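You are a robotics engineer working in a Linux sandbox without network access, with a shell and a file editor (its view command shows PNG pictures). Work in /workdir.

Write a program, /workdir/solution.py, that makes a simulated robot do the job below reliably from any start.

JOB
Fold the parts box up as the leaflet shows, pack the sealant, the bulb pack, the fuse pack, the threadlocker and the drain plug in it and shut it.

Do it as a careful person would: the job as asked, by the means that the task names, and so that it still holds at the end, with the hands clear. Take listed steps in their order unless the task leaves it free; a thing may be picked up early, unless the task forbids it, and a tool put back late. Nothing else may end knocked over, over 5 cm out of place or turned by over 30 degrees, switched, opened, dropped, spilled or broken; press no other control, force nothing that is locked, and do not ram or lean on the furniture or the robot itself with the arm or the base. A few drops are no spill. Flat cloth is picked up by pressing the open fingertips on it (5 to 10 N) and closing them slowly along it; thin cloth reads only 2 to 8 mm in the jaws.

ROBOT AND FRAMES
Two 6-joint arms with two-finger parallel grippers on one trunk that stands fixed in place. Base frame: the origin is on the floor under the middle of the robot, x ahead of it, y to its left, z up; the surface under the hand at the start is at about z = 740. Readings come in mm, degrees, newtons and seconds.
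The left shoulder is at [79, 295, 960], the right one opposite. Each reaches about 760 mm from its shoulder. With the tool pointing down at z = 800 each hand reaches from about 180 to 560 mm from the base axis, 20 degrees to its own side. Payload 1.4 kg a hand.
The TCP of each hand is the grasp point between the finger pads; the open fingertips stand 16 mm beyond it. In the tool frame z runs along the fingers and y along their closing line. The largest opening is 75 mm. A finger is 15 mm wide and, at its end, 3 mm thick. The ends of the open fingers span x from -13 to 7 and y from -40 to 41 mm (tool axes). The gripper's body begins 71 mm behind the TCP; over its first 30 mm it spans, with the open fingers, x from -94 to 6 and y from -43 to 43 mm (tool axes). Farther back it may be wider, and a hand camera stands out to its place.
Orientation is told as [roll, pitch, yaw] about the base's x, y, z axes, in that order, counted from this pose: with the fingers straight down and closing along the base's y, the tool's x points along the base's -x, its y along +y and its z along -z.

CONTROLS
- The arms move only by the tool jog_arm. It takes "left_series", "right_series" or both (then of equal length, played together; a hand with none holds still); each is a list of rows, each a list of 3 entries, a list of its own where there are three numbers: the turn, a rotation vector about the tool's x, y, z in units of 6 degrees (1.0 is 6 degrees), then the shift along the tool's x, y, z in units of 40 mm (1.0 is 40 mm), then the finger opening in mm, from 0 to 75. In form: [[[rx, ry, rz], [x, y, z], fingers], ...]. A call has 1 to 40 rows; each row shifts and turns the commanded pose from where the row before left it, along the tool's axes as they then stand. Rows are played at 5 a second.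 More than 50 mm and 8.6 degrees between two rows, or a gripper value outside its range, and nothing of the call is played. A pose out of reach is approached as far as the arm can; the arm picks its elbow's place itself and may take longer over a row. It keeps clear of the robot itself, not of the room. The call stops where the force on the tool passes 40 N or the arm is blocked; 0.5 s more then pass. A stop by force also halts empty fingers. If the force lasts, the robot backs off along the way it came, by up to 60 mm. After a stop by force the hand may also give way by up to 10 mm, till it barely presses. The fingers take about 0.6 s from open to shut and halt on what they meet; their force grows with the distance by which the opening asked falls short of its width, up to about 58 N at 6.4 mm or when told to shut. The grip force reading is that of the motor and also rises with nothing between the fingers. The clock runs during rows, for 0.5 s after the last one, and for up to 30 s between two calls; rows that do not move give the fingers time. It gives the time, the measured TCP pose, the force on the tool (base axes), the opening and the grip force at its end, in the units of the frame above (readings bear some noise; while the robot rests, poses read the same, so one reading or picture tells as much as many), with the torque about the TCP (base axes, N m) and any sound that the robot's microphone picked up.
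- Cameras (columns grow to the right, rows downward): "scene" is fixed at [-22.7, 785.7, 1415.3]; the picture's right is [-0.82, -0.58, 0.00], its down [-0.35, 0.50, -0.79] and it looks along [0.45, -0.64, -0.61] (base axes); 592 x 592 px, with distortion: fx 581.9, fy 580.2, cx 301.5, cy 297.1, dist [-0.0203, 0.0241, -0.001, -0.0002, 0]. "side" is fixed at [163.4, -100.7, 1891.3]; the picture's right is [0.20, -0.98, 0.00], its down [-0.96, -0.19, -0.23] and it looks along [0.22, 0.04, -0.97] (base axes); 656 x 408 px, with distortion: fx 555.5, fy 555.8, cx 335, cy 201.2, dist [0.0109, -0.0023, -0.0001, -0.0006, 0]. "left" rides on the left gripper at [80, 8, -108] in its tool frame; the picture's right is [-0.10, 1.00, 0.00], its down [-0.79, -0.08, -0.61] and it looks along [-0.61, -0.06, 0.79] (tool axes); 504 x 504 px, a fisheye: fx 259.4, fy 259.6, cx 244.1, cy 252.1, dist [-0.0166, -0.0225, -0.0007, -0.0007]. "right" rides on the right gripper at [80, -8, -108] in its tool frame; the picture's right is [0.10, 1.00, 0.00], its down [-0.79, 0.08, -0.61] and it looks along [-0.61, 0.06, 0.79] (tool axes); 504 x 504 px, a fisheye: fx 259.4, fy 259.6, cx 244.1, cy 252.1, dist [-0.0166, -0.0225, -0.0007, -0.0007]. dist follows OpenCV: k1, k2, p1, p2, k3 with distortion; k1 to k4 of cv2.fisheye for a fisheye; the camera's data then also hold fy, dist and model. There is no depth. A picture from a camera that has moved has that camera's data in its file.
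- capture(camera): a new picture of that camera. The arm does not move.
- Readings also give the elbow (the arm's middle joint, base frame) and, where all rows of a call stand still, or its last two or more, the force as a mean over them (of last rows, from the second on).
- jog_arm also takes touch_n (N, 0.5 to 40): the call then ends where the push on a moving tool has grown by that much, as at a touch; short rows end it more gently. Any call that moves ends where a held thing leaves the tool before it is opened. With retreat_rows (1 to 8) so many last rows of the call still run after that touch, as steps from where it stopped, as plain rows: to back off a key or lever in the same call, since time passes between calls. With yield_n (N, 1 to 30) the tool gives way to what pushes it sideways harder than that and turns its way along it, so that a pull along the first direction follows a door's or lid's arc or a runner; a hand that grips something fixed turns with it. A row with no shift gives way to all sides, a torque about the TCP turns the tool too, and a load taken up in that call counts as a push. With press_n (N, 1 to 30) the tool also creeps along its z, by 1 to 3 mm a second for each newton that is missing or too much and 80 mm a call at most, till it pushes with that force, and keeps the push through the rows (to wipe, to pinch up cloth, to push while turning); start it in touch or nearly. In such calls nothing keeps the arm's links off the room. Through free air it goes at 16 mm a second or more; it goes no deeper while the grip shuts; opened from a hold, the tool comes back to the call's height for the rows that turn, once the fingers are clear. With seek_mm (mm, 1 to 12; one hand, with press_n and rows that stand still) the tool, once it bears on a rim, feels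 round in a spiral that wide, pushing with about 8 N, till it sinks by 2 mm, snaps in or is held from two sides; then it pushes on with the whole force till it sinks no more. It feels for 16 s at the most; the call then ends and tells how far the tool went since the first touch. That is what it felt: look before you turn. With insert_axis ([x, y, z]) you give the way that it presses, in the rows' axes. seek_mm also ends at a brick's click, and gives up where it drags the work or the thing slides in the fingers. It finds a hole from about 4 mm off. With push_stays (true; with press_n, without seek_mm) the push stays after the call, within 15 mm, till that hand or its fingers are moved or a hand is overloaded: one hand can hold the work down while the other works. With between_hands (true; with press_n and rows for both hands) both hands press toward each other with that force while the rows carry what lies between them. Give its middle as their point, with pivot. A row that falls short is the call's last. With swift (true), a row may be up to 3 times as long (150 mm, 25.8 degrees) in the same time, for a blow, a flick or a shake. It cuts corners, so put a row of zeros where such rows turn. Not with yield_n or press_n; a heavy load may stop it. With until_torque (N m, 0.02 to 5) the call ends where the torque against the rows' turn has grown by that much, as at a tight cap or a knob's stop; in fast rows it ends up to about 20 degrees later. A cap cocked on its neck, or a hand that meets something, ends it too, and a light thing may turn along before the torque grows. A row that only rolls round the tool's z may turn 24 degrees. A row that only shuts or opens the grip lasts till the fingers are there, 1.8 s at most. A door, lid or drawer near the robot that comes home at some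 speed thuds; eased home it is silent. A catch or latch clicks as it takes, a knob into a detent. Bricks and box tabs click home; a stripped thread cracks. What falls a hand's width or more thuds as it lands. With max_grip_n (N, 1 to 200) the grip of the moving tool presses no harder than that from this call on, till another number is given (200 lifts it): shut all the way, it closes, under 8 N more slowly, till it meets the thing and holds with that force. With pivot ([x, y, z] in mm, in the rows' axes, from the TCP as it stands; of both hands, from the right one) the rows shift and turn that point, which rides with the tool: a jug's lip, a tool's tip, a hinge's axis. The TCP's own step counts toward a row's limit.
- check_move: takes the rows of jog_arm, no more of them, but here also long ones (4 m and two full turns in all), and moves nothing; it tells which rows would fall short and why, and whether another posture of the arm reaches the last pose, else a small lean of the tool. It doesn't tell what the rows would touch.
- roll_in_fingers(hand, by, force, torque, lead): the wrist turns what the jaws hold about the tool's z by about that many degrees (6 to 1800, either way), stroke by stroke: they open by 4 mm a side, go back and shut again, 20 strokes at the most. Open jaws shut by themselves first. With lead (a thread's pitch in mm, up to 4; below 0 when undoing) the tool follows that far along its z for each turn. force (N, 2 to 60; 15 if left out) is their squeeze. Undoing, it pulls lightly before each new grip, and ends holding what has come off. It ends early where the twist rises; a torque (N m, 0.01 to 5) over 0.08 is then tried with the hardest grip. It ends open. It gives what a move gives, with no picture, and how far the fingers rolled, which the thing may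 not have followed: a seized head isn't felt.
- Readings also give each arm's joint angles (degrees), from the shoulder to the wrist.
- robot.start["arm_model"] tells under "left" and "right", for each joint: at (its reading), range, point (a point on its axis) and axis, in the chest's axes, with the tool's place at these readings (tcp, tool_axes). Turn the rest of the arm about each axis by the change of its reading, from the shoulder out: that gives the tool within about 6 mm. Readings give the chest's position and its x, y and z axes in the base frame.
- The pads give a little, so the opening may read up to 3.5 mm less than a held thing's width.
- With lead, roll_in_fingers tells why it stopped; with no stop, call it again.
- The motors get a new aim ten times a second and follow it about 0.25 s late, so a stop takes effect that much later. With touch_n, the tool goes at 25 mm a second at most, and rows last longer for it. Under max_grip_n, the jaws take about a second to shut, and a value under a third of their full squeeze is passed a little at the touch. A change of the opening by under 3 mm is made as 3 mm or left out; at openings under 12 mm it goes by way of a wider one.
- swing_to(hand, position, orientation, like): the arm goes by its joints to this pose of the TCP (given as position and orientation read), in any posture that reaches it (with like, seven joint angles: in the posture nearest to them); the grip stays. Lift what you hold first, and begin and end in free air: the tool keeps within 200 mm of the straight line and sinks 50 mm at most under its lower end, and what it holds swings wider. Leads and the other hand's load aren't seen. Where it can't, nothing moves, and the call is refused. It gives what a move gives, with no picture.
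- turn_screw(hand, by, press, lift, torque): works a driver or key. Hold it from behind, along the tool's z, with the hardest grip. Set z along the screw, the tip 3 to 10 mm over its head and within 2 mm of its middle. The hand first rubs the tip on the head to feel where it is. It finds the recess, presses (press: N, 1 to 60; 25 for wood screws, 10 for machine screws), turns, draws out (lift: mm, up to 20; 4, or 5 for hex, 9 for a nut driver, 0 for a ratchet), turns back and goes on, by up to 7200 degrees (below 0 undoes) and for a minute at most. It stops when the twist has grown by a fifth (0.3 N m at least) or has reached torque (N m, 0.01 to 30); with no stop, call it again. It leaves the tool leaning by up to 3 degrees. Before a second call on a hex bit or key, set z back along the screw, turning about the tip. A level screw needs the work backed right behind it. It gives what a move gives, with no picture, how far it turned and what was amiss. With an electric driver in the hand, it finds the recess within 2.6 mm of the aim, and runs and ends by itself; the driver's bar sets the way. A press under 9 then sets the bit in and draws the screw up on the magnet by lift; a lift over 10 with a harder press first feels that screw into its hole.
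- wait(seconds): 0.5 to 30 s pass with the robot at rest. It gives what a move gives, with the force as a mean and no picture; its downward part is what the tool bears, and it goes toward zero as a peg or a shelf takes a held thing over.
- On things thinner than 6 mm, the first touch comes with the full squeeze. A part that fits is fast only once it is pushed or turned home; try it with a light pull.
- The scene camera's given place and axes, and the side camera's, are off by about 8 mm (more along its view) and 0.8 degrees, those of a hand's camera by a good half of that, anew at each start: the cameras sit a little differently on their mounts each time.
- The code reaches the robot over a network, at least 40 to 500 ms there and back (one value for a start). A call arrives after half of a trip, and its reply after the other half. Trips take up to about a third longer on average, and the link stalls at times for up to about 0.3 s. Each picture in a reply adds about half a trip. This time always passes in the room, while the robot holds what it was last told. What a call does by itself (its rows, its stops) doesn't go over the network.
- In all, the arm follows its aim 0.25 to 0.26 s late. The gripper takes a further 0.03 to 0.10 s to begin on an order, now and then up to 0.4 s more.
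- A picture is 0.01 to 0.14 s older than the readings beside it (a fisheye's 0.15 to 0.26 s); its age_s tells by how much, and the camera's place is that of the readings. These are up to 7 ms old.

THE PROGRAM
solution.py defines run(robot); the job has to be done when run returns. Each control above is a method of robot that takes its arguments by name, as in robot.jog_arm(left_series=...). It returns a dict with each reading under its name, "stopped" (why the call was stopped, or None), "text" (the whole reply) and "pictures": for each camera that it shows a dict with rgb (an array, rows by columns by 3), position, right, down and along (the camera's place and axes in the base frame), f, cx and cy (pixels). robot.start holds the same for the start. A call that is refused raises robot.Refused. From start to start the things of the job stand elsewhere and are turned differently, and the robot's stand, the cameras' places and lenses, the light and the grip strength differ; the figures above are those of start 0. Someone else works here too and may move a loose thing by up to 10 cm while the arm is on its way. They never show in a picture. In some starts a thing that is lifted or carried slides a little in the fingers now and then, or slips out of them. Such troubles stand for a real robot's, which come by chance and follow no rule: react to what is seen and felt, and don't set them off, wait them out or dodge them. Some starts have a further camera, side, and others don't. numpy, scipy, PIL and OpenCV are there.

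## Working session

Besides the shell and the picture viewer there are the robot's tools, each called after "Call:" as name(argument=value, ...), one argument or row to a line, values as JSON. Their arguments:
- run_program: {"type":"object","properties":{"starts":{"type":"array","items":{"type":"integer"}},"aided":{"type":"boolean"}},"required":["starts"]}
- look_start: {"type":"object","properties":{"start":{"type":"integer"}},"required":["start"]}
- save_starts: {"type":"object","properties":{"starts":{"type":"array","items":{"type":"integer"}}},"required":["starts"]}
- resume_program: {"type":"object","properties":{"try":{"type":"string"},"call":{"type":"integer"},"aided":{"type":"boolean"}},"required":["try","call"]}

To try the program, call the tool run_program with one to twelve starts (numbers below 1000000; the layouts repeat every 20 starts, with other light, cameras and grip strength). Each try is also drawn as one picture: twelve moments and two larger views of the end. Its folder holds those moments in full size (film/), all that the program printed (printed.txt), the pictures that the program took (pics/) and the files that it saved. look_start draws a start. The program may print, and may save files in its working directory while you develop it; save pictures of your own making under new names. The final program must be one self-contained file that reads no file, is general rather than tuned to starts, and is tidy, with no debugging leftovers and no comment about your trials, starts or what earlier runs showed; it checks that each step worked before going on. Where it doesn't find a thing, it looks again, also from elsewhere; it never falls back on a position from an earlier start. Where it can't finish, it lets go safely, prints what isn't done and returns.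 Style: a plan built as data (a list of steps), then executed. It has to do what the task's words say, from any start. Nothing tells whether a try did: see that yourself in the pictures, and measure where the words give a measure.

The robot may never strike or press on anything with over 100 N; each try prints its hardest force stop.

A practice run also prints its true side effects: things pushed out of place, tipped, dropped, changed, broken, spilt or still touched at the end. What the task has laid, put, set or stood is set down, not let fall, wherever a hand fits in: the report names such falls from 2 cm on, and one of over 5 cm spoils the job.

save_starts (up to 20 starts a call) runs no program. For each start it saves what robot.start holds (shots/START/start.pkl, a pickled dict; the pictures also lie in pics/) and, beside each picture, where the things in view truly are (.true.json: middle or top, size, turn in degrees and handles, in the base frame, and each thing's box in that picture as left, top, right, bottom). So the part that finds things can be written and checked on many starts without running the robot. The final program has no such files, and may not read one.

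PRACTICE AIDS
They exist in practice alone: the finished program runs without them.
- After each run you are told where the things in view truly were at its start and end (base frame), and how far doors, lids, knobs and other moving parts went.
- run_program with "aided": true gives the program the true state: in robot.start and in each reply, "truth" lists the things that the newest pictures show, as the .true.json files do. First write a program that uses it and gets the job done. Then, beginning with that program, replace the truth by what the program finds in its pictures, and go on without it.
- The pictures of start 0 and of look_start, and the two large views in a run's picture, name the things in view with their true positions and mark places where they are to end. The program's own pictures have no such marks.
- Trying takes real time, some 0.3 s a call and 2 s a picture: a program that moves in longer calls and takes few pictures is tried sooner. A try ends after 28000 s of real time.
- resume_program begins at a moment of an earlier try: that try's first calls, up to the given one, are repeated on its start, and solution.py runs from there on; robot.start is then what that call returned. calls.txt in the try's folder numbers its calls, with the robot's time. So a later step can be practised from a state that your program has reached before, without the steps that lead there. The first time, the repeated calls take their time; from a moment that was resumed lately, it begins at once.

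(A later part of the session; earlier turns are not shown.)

View /workdir/v/m.png

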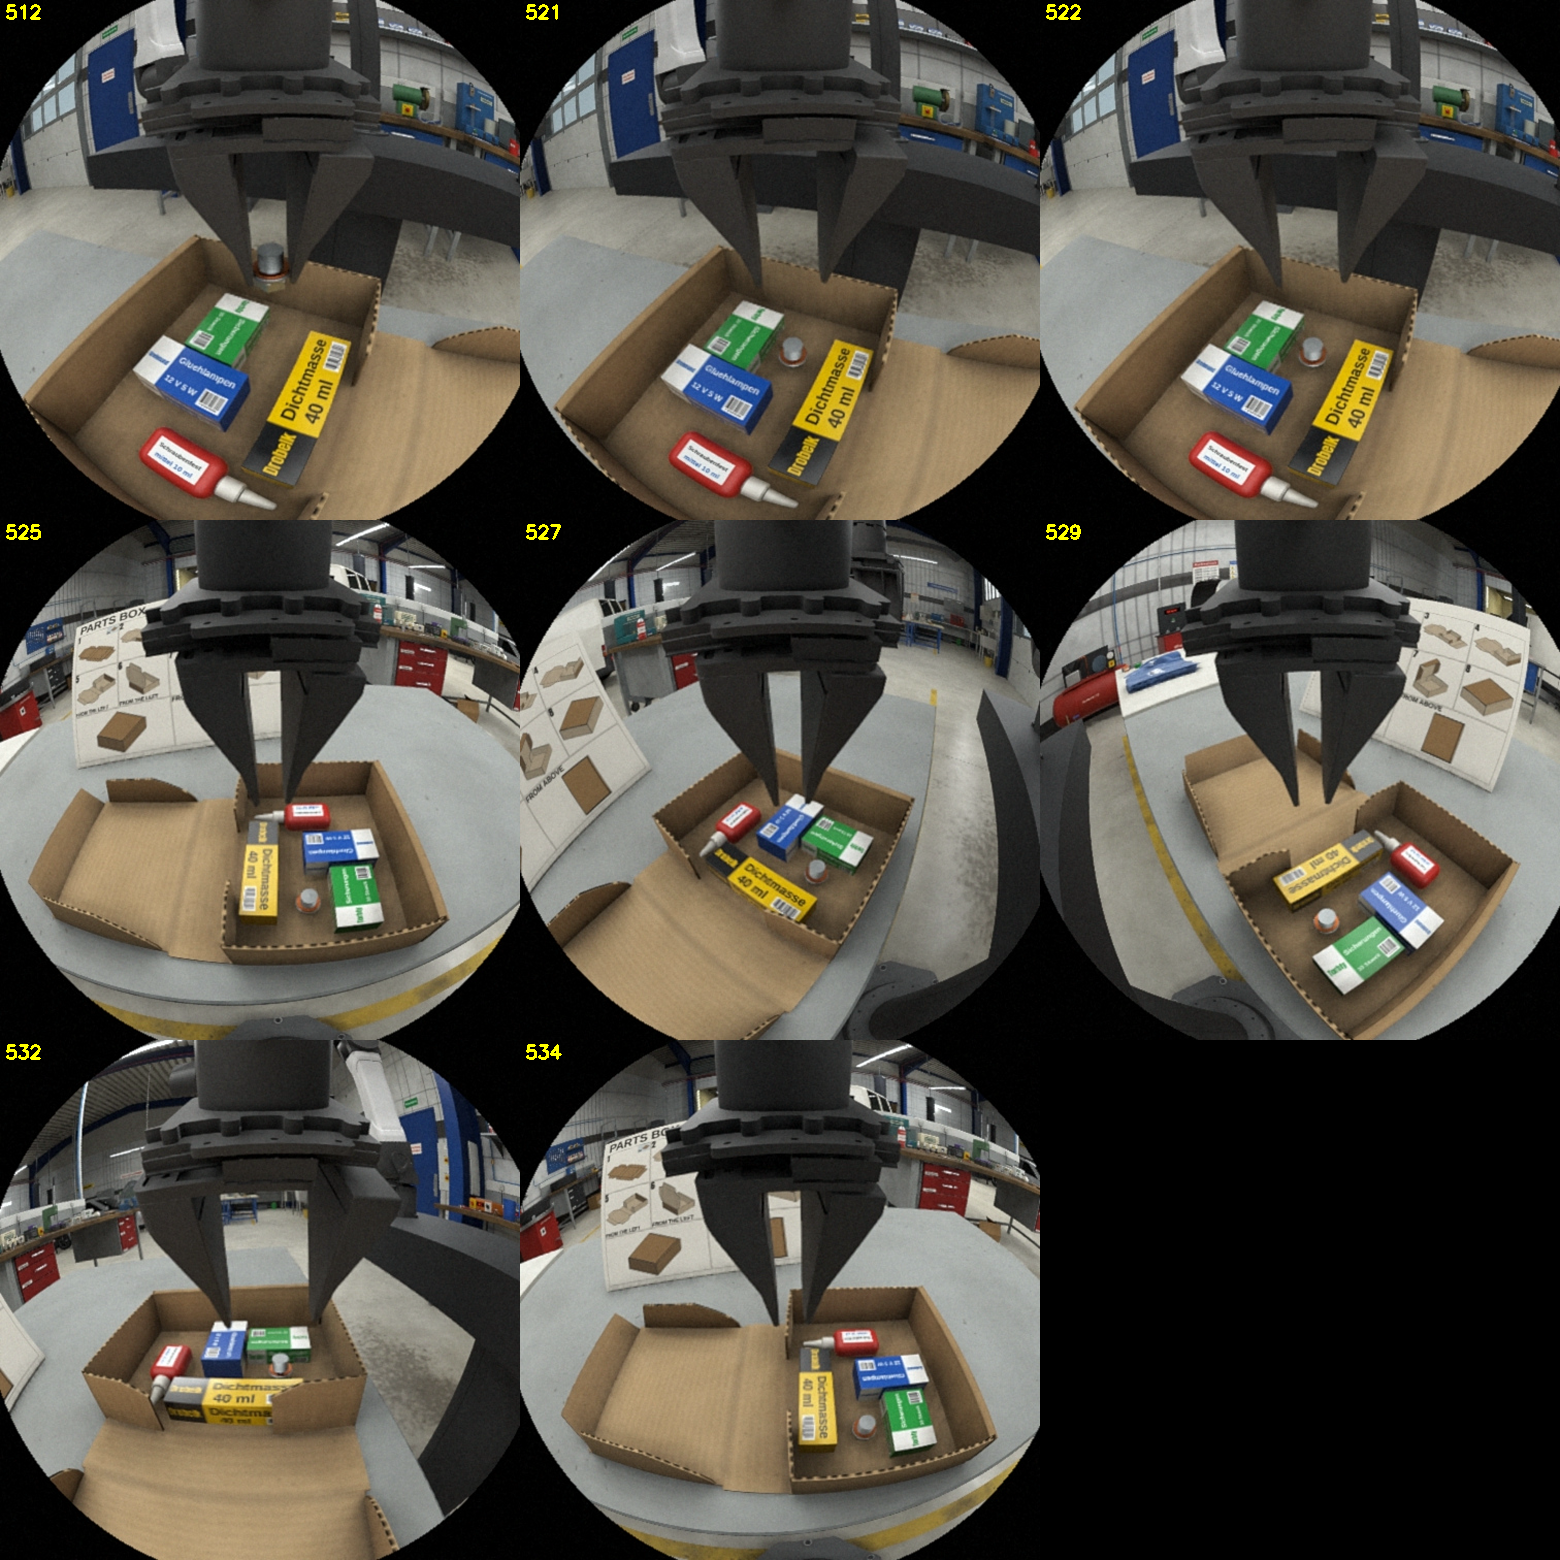

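```bash
cd /workdir; grep -n "" src/p3_vision.py | sed -n '/^[0-9]*:Kind = /,$p' | cut -d: -f2- | head -190; grep -h "drai" runs/09[38]_*/notes.txt | grep "#" | head -40
```

```text
Kind = namedtuple("Kind", "length width height hue shapes grip small upside_down", defaults=(0, False, None))


def slab(near, far, half, low, high):
    return corners_of((near, -half, low), (far, half, high))


def drum(radius, low, high):
    return np.array([[*(radius * vec(*cos_sin(angle))), z] for angle in range(0, 360, 30) for z in (low, high)])


def carton(length, width, height, hue, band):
    """A carton whose top has a band across one end and a bar code in a corner of the other; its bottom is plain."""
    x, y = length / 2, width / 2
    plain = [(slab(-x - 7, x + 7, y + 7, 0, height), -1, 0), (slab(-x, x, y, 0, height), 0.4, 0),
             (slab(-x, x, y, height, height), 1, 0)]
    printed = [(slab(-x, -0.4 * x, y, height, height), -0.5, band),
               (corners_of((0.5 * x, -0.78 * y, height), (0.9 * x, -0.14 * y, height)), -2, 0)]
    return Kind(length, width, height, hue, plain + printed, upside_down=plain)


KINDS = {
    "sealant": carton(105, 30, 22, (0.95, 0.36), -0.6),
    "bulb pack": carton(70, 36, 23, (-0.94, -0.06), 1),
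    "fuse pack": carton(60, 40, 18, (-0.19, 0.64), 1),
    "threadlocker": Kind(83, 32, 20, (0.94, -0.44), [
        (slab(-48, 16, 23, 2, 18), -1, 0), (slab(9, 38, 4.5, 8, 14), -0.5, 1.5), (slab(-41, 9, 15, 4, 17), 1, 0),
        (slab(-34, 0, 10, 20, 20), -0.3, 0.5)], -16),
    "drain plug": Kind(20, 20, 23, (0.4, -0.08), [
        (drum(17, 0, 20), -0.3, 0), (drum(10, 0, 9), 0, -0.5), (drum(10.5, 10.5, 11.5), 1.5, 0), (drum(6.5, 12, 23), -0.3, 0),
        (drum(6.5, 23, 23), -0.3, 0.7)], small=True)}


def hue_share(kind, ground):
    """How much of the thing's own colour each point of the ground has, from 0 to 1."""
    warm, green = np.array(kind.hue) / norm(kind.hue) ** 2
    along, across = ground.warm * warm + ground.green * green, ground.warm * green - ground.green * warm
    return np.clip(1.8 * (along - 2.5 * abs(across)), 0, 1)


def fit_thing(kind, views, near, yaw=None):
    """How well the thing fits near that point (and heading, if one is given), from 0 to 1, and its pose there."""
    views = sorted((view for view in views if view.shows(near[None])[0]), key=lambda view: norm(view.eye - near))[:3]
    if not views:
        return 0.0, None
    half = kind.length / 2 + 60
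    grid = Grid(near[:2] - half - 25, near[:2] + half + 25, 1.0 if kind.small else 1.5)
    grounds = [grid.ground(view) for view in views]
    layers = [(g.shown * (2 * hue_share(kind, g) - 1), g.shown * np.clip(g.light / 0.3, -1, 1)) for g in grounds]
    close = np.linalg.norm(grid.points[..., :2] - near[:2], axis=2) < 14 + kind.length / 5 * (yaw is None)

    def score_of(pose):
        score, best, bare = 0, 0, 0
        for view, (hue, light) in zip(views, layers):
            cast = [(shadow_of(apply(pose, corners), view) - pose[:3, 3], *rest) for corners, *rest in kind.shapes]
            hues, lights = (grid.stamp([(shape[0], shape[k]) for shape in cast], half) for k in (1, 2))
            score += matched(hue, hues) + matched(light, lights)
            best, bare = best + abs(hues).sum() + abs(lights).sum(), bare - hues.sum()
        return (score - bare) / (best - bare) * close

    pose = frame(rz(yaw or 0), (*near[:2], TABLE))
    if yaw is None and not kind.small:
        pose = grid.best_match(pose, range(0, 360, 15), score_of)[1]
    fit = grid.best_match(pose, [0] if kind.small else range(-10, 11, 2), score_of)
    if fit[0] < 0.55 and kind.upside_down:
        other = fit_thing(kind._replace(shapes=kind.upside_down, upside_down=None), views, near, yaw)
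        return other if other[0] > max(0.5, fit[0] + 0.15) else fit
    return fit


def search_thing(kind, views, grid, taken=(), tries=5):
    """The best fit of a thing among the spots of the grid that have its colour and none of it round them."""
    share = middle_of([grid.ground(view, 0.55 * kind.height) for view in views], lambda g: hue_share(kind, g))
    outer = kind.length / 2 + 14
    stamp = grid.stamp([(drum(outer + 12, 0, 0), -1), (drum(outer, 0, 0), 0), (drum(0.6 * kind.width, 0, 0), 1)], outer + 15)
    score = matched(share, np.where(stamp > 0, 1 / (stamp > 0).sum(), 3 * stamp / (stamp < 0).sum()))
    for middle, radius in taken:
        score[np.linalg.norm(grid.points - middle, axis=2) < radius] = 0
    best = 0.0, None
    for _ in range(tries):
        if score.max() < 0.02 or best[0] > 0.55:
            break
        spot = grid.points[np.unravel_index(score.argmax(), score.shape)]
        score[np.linalg.norm(grid.points - spot, axis=2) < outer] = 0
        best = max(best, fit_thing(kind, views, spot + Z * kind.height / 2), key=lambda fit: fit[0])
    return best


def search_speck(views, grid, box, blocks):
    """How much the best spot off the blocks looks like a small steel thing that lies anyhow, and its pose.
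    Such a thing is grey against the card and, with its shadow, dark against the table."""
    def spread(image, by, how):
        return how(image, size=2 * round(by / grid.step) + 1)

    odd, seen, shape = 0, 0, grid.points.shape[:2]
    for view, (on_card, height) in itertools.product(views, ((True, 13), (False, 3))):
        ground, behind = grid.ground(view, height), shadow_of((grid.points + height * Z).reshape(-1, 3), view)
        panel, beyond = first_panel(box.frames(), view.eye, behind)
        hidden = np.any([view.hidden_by(behind, low - 1, high + 1, pose) for low, high, pose in blocks], axis=0)
        plain = (((panel >= 0) == on_card) & (beyond > -25) & ~hidden).reshape(shape)
        plain = spread(plain, 3, ndimage.minimum_filter) & ground.shown
        if on_card:
            odd += plain * np.clip(1.6 - 4 * ground.warm, 0, 1)
        else:
            light = np.where(plain, ground.light, -9)
            around = spread(spread(light, 16, ndimage.maximum_filter), 16, ndimage.minimum_filter)
            odd += plain * np.clip(4 * (around - light) - 0.3, 0, 1)
        seen += plain * 1.0
    disc = grid.stamp([(drum(11, 0, 0), 1)], 13)
    share = matched(odd, disc) / np.maximum(matched(seen, disc), 0.8 * disc.sum())
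    ring = grid.stamp([(drum(30, 0, 0), 1), (drum(27, 0, 0), 0)], 32)
    return grid.best_match(frame(), [0], lambda _: share - ndimage.maximum_filter(share, footprint=ring))


  #64 drai 0.92 at [548, 360] e[-4, 2] 0
  #86 drai 0.39 at [550, 360] e[-2, 2] 0
  #102 drai 0.78 at [561, 413] e[-2, 2] 0
  #504 drai 0.87 at [560, 412] e[-3, 1] 0
  #529 drai 0.84 at [561, 410] e[-2, -1] 0
  #543 drai 0.26 MISSED [502, 382, 750]
  #545 drai 0.17 MISSED [502, 382, 750]
  #569 drai 0.03 MISSED [502, 382, 750]
  #574 drai 0.26 MISSED [502, 382, 750]
  #576 drai 0.17 MISSED [502, 382, 750]
  #598 drai 0.02 MISSED [502, 382, 750]
  #603 drai 0.25 MISSED [502, 382, 750]
  #605 drai 0.18 MISSED [502, 382, 750]
  #627 drai 0.02 MISSED [502, 382, 750]
  #632 drai 0.24 MISSED [502, 382, 750]
  #634 drai 0.18 MISSED [502, 382, 750]
  #656 drai 0.01 MISSED [502, 382, 750]
  #45 drai 0.87 at [403, 257] e[-2, 0] 0
  #61 drai 0.86 at [353, 417] e[-2, 2] 0
  #495 drai 0.68 at [353, 416] e[-2, 1] 0
  #45 drai 0.92 at [604, 231] e[-22, 21] 0
  #429 drai 0.81 at [636, 206] e[3, 2] 0
  #431 drai 0.68 at [637, 204] e[4, 0] 0
  #45 drai 0.69 at [539, 411] e[0, 3] 0
  #61 drai 0.69 at [546, 430] e[1, 2] 0
  #498 drai 0.86 at [546, 429] e[1, 1] 0
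  #520 drai 0.71 at [545, 430] e[0, 2] 0
  #459 drai 0.85 at [673, 333] e[3, 4] 0
  #425 drai 0.91 at [463, 437] e[0, 5] 0
  #69 drai 0.86 at [494, 386] e[-3, 2] 0
  #96 drai 0.21 MISSED [464, 343, 753]
  #104 drai 0.21 MISSED [464, 343, 753]
  #112 drai 0.20 MISSED [464, 343, 753]
  #120 drai 0.21 MISSED [464, 343, 753]
  #129 drai 0.14 at [461, 341] e[-3, -2] 0
  #145 drai 0.31 at [497, 428] e[-1, 0] 0
  #532 drai 0.30 at [495, 430] e[-3, 2] 0
  #548 drai 0.35 at [393, 431] e[-4, 1] 0
  #589 drai 0.34 at [393, 433] e[-4, 3] 0
  #608 drai 0.15 MISSED [330, -25, 753]
```

```bash
cd /workdir/dev; cat ib1.py; cat sp1.py | head -40
```

```text
"""things seen in the box after setting down"""
from lg import *
import os,lib
def bench_of(k):
    b=Bench.__new__(Bench);X=k['extra'];b.box=X['box'];b.things=dict(X['things']);b.fixtures=X.get('fixtures',UNSEEN);b.table_edge=X.get('edge',189);return b
def tryspot(L,calls,name):
    b=bench_of(L[calls[0]][1]);here=b.things[name][:2,3];q=[];fs={n:getattr(lib,n) for n in('search_thing','search_speck')}
    for n,f in fs.items(): setattr(lib,n,lambda *a,f=f:q.append(f(*a)) or q[-1])
    ok=b.spot(name,[view_at(L[i]) for i in calls],Grid(here-180,here+180,2.0))
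    for n,f in fs.items(): setattr(lib,n,f)
    t=[t for i in calls for t in L[i][2]['truth'] if t['name']==name];P=b.things[name]
    e=f"{norm(P[:2,3]-apply(frame(rz(t[0]['yaw']),t[0]['centre']),(KINDS[name].grip,0,0))[:2]):.0f}" if t else '?'
    return f"{name[0]}{'/'.join(f'{x[0]:.2f}'[1:] for x in q)} {'e'+e if ok else 'NO'}"
if __name__=='__main__':
  for p in sys.argv[1:]:
    for d in sorted(glob.glob('/workdir/runs/'+p+'*')):
        run=d.split('/')[-1];L=load2(run);o=[];done=set()
        for i,(n,k,r) in L.items():
            if n=='capture' and k['extra']['box'] and k['extra']['box'].locked:
                for name,P in k['extra']['things'].items():
                    if name not in done and P[2,3]>TABLE+1: done.add(name);o.append(tryspot(L,[i],name))
        print(run,' | '.join(o))
"""speck search on single views and all together"""
from lg import *
from zm1 import zoom
import lib
SETS={'093_start20':[[543,545]],'095_start21':[[505,507,509],[521,523,525],[537,539,541],[553,555,557],[570,572,574],[590,592,594],[609,611,613]]}
def one(L,calls,c,hide=False,pic=None):
    k=L[calls[0]][1];X=k['extra']
    blocks=[thing_block(n,p) for n,p in X['things'].items() if n!='drain plug']+[(vec(-900,-900,0),vec(max(189,X.get('edge',0)),900,737),None)]+X.get('fixtures',stand_blocks(frame(rz(14),(600,120,740))))
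    if hide: blocks.append((c-16,c+16,None))
    g=Grid(c[:2]-180,c[:2]+180,1.5);m=lib.matched;ev=[]
    lib.matched=lambda a,b:ev.append(a) or m(a,b)
    q,P=search_speck([view_at(L[i]) for i in calls],g,X['box'],blocks);lib.matched=m
    if pic is not None: pic.append(np.uint8(np.dstack([90*(ev[1]==0)+0*ev[0],255*ev[0]/np.maximum(ev[1],1),255*ev[0]/np.maximum(ev[1],1)])))
    return f"{q:.2f} {np.round(P[:2,3]-c[:2]).astype(int)}"
if __name__=='__main__':
    pic=[];zs=[]
    for run,sets in SETS.items():
        L=load2(run)
        for calls in sets:
            t=[t for i in calls for t in L[i][2]['truth'] if t['name']=='drain plug'][-1];c=vec(*t['centre'])
            print(calls[0],*[one(L,[i],c) for i in calls],'| all',one(L,calls,c,pic=pic),'| without',one(L,calls,c,True))
            zs.append(cv2.vconcat([zoom(L,i,'',30,120,t)[0] for i in calls[:2]]))
    cv2.imwrite('/workdir/v/m.png',cv2.vconcat([cv2.hconcat(pic[:4]),cv2.hconcat(pic[4:8]),cv2.hconcat(zs)]))
```

```bash
cd /workdir/dev; cat > rt1.py <<'EOF'
"""room along a logged travel: rt1.py RUN call name"""
from lg import *
from ib1 import bench_of
import types
def bench_at(L,i):
    n,k,r=L[i];b=bench_of(k);A=arms_of(k,L[i-1][2]);b.arms=A;b.random=np.random.default_rng(1)
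    b.hands=types.SimpleNamespace(other=lambda a:A['left' if a.name=='right' else 'right'])
    return b
if __name__=='__main__':
    L=load2(sys.argv[1]);i=int(sys.argv[2]);n,k,r=L[i];print(k['extra'].keys(),k['extra']['arms']['left'].keys())
    b=bench_at(L,i);h='left' if 'left_series' in k else 'right';a=b.arms[h]
    name=sys.argv[3];P=Packer(b,frame());k0=L[i-2][1];pick=k0['extra']['arms'][h]['aim']
    a.load=carried(P.balls_of(name,k0['extra']['things'][name]),inverse(pick))
    goal=a.aim;a.aim=L[i-1][1]['extra']['arms'][h]['aim'];B=inverse(b.box.pose)
    for q in [a.reach(a.aim)[0],*b.route(a,a.joints(goal),32)]: print(r1(apply(B@a.pose_at(q),fingertip())),r1(b.room(a,q,32)))
EOF
python rt1.py 098_start46 484 threadlocker; cat ../src/p4_motion.py | sed -n '/^class Hands/,$p'; grep -n "def gap" -A12 ../src/p2_box.py
```

```text
dict_keys(['arms', 'box', 'things', 'fixtures', 'edge']) dict_keys(['sent', 'aim', 'lean', 'errors', 'read', 'width', 'opening', 'told_camera'])
[75, 341, 39] [495, 138, 9, 76, 76, -30]
[75, 341, 39] [495, 138, 9, 76, 76, -30]
[78, 329, 41] [492, 137, 10, 70, 91, -28]
[81, 317, 42] [488, 137, 11, 67, 107, -26]
[83, 305, 44] [486, 136, 12, 65, 123, -25]
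[85, 293, 45] [483, 135, 13, 64, 139, -20]
[87, 281, 47] [480, 135, 14, 63, 152, -21]
[89, 269, 48] [468, 134, 15, 63, 160, -25]
[90, 257, 50] [456, 133, 17, 63, 152, -23]
[92, 245, 52] [444, 132, 18, 64, 142, -21]
[92, 232, 53] [431, 132, 19, 65, 133, -20]
[93, 220, 55] [418, 131, 21, 66, 123, -18]
[93, 207, 57] [404, 130, 22, 69, 112, -16]
[93, 194, 58] [390, 129, 24, 72, 102, -15]
[93, 182, 60] [374, 128, 26, 75, 99, -12]
[93, 169, 62] [357, 128, 27, 79, 99, -6]
[92, 156, 63] [341, 127, 29, 84, 99, 0]
[90, 142, 65] [324, 126, 31, 89, 99, 6]
[89, 129, 67] [308, 125, 33, 95, 99, -8]
[87, 116, 68] [293, 124, 35, 102, 99, -14]
[84, 102, 70] [278, 123, 37, 109, 99, -15]
[82, 88, 72] [263, 123, 39, 116, 99, -13]
[78, 75, 73] [249, 122, 41, 125, 99, -11]
[75, 61, 75] [236, 121, 43, 134, 99, -9]
[71, 47, 77] [223, 120, 45, 143, 99, -4]
[66, 33, 78] [211, 119, 47, 152, 99, -1]
[61, 19, 80] [200, 118, 49, 158, 99, 3]
[55, 5, 82] [185, 117, 52, 166, 99, 12]
[55, 5, 82] [185, 117, 52, 166, 99, 12]
class Hands:
    """Both arms and the link to the robot."""

    def __init__(self, robot):
        self.robot = robot
        self.arms = {name: Arm(name, robot.start) for name in SIDE}
        self.heard = ""

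    def other(self, arm):
        return self.arms["left" if arm.name == "right" else "right"]

    def note(self, reply):
        for arm in self.arms.values():
            arm.note(reply)
        self.heard += str(reply.get("heard") or "")

    def play(self, queues, **options):
        """Plays up to 40 commands an arm. Gives why it was cut short, if it was."""
        series = {arm.name + "_series": [arm.row(*command) for command in queue] for arm, queue in queues.items()}
        try:
            reply = self.robot.jog_arm(**series, **options)
            short = next((str(reply[key]) for key in reply if "out of reach" in key), None)
        except self.robot.Refused as refusal:
            reply, short = self.robot.wait(seconds=0.5), str(refusal)
        self.note(reply)
        halted = list(self.arms.values() if reply["stopped"] else queues if short else ())
        pressing = {arm: arm.sent for arm in halted if arm not in queues and arm.lean.any()}
        for arm in halted:                              # the robot now aims them at about where they are
            arm.sent, arm.adrift = read_pose(reply, arm.name), True
            if not reply["stopped"]:
                self.aim_anew(arm)
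        for arm, wanted in pressing.items():
            self.play({arm: arm.way_back(wanted, arm.opening)})
        return reply["stopped"] or short

    def aim_anew(self, arm):
        """Has the robot aim a free arm at just where it is, so that the next rows start from a known pose."""
        reply = self.robot.wait(seconds=0.5)
        with suppress(self.robot.Refused):
            self.note(self.robot.swing_to(hand=arm.name, position=reply[arm.name + "_position"],
                                          orientation=reply[arm.name + "_orientation"]))
            arm.sent, arm.adrift = read_pose(reply, arm.name), False

    def move(self, paths, step=8.0, rotation=5.0, still=0, **options):
        """Takes each arm along its waypoints, `step` mm a row, then stands for `still` rows."""
        queues = {arm: arm.commands(ways, step, rotation) for arm, ways in paths.items()}
        while any(queues.values()):
            count = max(map(len, queues.values())) + still
            queues, still = {arm: queue + queue[-1:] * (count - len(queue)) for arm, queue in queues.items()}, 0
            why = self.play({arm: queue[:40] for arm, queue in queues.items()}, **options)
            row = re.search(r"row (\d+)", why or "")
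            if not why:
                queues = {arm: queue[40:] for arm, queue in queues.items()}
            elif "left the tool" in why and row and not any(len(arm.load) for arm in queues):
                done = int(row[1])
                queues = {arm: arm.way_back(*queue[done - 1]) + queue[done:] for arm, queue in queues.items()}
            else:
                for arm in queues:
                    arm.aim, arm.lean, arm.heading = arm.pose, np.zeros(6), np.zeros(6)
                raise Trouble(f"a move was cut short: {why}")

    def track(self, arm, ways, within=2.5, times=3, trim=0, **options):
        """Goes from waypoint to waypoint and works off what the arm falls short of each; gives the set-off reached."""
        for way in ways:
            for _ in range(times):
                self.move({arm: [way._replace(trim=trim)]}, **options)
                trim = trim + 0.8 * (arm.joints(way.pose) - arm.read - arm.offsets)
                if arm.miss(way) < within:
                    break
        return trim


73:def gaps_to_panel(balls, name, pose):
74-    """Each ball's distance from one panel whose flat place is moved by `pose`."""
75-    local = apply(inverse(pose), balls[:, :3])
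76-    a = PANELS[name].outline
77-    edge = np.roll(a, -1, axis=0) - a
78-    offset = local[:, None, :2] - a
79-    along = np.clip((offset * edge).sum(axis=2) / (edge * edge).sum(axis=1), 0, 1)
80-    beside = np.linalg.norm(offset - along[..., None] * edge, axis=2).min(axis=1)
81-    beside[inside_outline(local[:, :2], a)] = 0
82-    return np.hypot(beside, np.maximum(0, abs(local[:, 2] - CARD / 2) - CARD / 2)) - balls[:, 3]
83-
84-
85-class Box:
--
110:    def gap(self, balls):
111-        return min(gaps_to_panel(balls, name, T).min() for name, T in zip(PANELS, self.frames()))
112-
113-
```

```bash
cd /workdir/dev; cat dry2.py; cat ed.py; cat use.sh; sed -n '/^class Box/,$p' ../src/p2_box.py; grep -n "box.pose = \|box.pose =" ../src/*.py
```

```text
from dj import *
from gr1 import layout
STANDS={17:(516,-9,-2),9:(558,9,13),1:(573,-84,0),3:(585,-123,5),14:(588,126,-1),0:(600,120,14),16:(600,33,-16),5:(636,150,10),4:(657,0,0),18:(699,0,0),2:(708,0,0),10:(717,0,0)}
EDGE={18:288,2:240,5:240,10:240}
NOM={'wall top':20,'far side':(20,93),'near side':(20,93),'far wing':(20,98),'near wing':(20,98),'flap':(18,67)}
def dry(st,stop=None):
    I=layout(st);r=Fake(st);tap=Tap(r);tap.clock=0;tap.n=0;job=Job(tap);b=job.bench
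    def survey():
        t=I['parts box'];P=frame(rz(t['yaw']),[*t['centre'][:2],740])
        if abs(t['yaw'])>90: P=P@np.diag([-1.,1,1,1])
        for a in b.arms.values(): b.go_to(a,*LOOKOUT)
        b.box=Box(P);x,y,w=STANDS.get(st,(720,0,0));b.fixtures=stand_blocks(frame(rz(w),(x,y,740)));b.table_edge=EDGE.get(st,189)
        b.things.update({n:frame(rz(I[n]['yaw']),[*I[n]['centre'][:2],740])@frame(None,KINDS[n].grip*X) for n in KINDS if n in I});checked(b)
    b.survey=survey;b.measure=lambda *a:None;Packer.look_for=lambda *a,**k:None;Packer.holds=lambda *a:True;Packer.lies_well=lambda *a:True
    oc=Packer.carry;od=Packer.draw_nearer
    def carry(s,name,c,goal): print('  carry',name[:4],c.arm.name[0],c.pitch,c.roll,r1(s.things[name][:2,3]),'->',r1(goal[:2,3]));return oc(s,name,c,goal)
    def draw(s,name): a=r1(s.things[name][:2,3]);od(s,name);print('  draw',name[:4],a,r1(s.things[name][:2,3]))
    Packer.carry=carry;Packer.draw_nearer=draw;t=time.time()
    for i,step in enumerate(PLAN[:stop]):
        try:
            if isinstance(step,Chore):
                if step.how and step.how[0] not in b.things: continue
                getattr(job,step.action)(*step.how)
                if i==1: print('==',st,'station',r1(b.box.pose[:2,3]))
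                continue
            if step.action is Folder.lift_lid or 1: job.fold(step)
        except Trouble as e: print('  TROUBLE',i,step.title,e,[(f.name,f.lineno) for f in traceback.extract_tb(e.__traceback__)][2:5]);job.recover()
        if isinstance(step,Chore): continue
        A=b.box.angles;n=step.how.get('name')
        if step.action is Folder.break_crease: A[n]=20
        elif step.action is Folder.fold_over:
            A[n]={'flap':67}.get(n,95)
            if 'side' in n: A[n[:-4]+'front ear']=A[n[:-4]+'back ear']=-40
        elif step.action is Folder.fold_ear: A[f"{step.how['side']} {step.how['end']} ear"]=87
        else: A.update({'raise_front':{'front wall':49,'inner wall':24},'break_wall_top':{'front wall':54,'inner wall':31},'roll_front':LOCKED,'lift_lid':{'back wall':15},'raise_back':{'back wall':41,'lid':10},'shut_lid':{'back wall':88,'lid':92,'flap':90}}.get(step.action.__name__,{}))
    job.finish();Packer.carry=oc;Packer.draw_nearer=od;print('  robot',round(r.t),'cpu',round(time.time()-t))
if __name__=='__main__':
    for st in sys.argv[1:]: dry(int(st))
import glob
def sub(part,a,b,n=1):
    p=glob.glob(f'/workdir/src/{part}_*.py')[0] if not part.startswith('/') else part;s=open(p).read()
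    assert s.count(a)>=1,(part,a[:60]);assert n is None or s.count(a)==n,(part,s.count(a),a[:60])
    open(p,'w').write(s.replace(a,b))
def cut(part,a,z,b):
    """replaces from a up to (not including) z"""
    p=glob.glob(f'/workdir/src/{part}_*.py')[0] if not part.startswith('/') else part;s=open(p).read()
    i=s.index(a);j=s.index(z,i+1);open(p,'w').write(s[:i]+b+s[j:])
#!/bin/bash
# use.sh dev | final
cd /workdir
if [ "$1" = final ]; then python -c "
import sys; sys.path.insert(0,'dev'); import mk; open('solution.py','w').write(mk.source())"
else printf "import sys; sys.path.insert(0,'/workdir/dev')\nfrom dj import *\ndef run(robot): dev_run(robot$2)\n" > solution.py; fi
python -c "import solution" && wc -l solution.py
class Box:
    """What is known of the parts box: its frame and the angle of each crease."""

    def __init__(self, pose, angles=None):
        self.pose = pose
        self.angles = angles or dict(FLAT)

    @property
    def mirrored(self):
        return np.linalg.det(self.pose[:3, :3]) < 0

    @property
    def locked(self):
        return self.angles | LOCKED == self.angles

    def loose_creases(self):
        return [name for name in HINGED if abs(self.angles[name]) > 5 and not (self.locked and name in LOCKED)]

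    def frames(self):
        return self.pose @ np.array(list(panel_frames(self.angles).values()))

    def tool_pose(self, local):
        """A hand's pose in the box's frame, told in the base frame."""
        return self.pose @ local @ (MIRROR if self.mirrored else np.eye(4))

    def gap(self, balls):
        return min(gaps_to_panel(balls, name, T).min() for name, T in zip(PANELS, self.frames()))


../src/p45_calib.py:46:        box.pose = small_move(vec(*values[:2], 0, 0, 0, values[2]), first[:3, 3]) @ first
../src/p5_bench.py:212:        self.box.pose = frame(rz(yaw) @ self.box.pose[:3, :3], (*fit.box.pose[:2, 3], TABLE))
../src/p5_bench.py:234:        self.box.pose = search_box(self.box, views[:2], range(-40, 41, 3)).pose
../src/p5_bench.py:236:            self.box.pose = known
../src/p6_fold.py:105:        self.box.pose = shifted(about(before[0], Z, yaw) @ self.box.pose, after[0] - before[0])
../src/p6_fold.py:115:        self.box.pose = self.station
```

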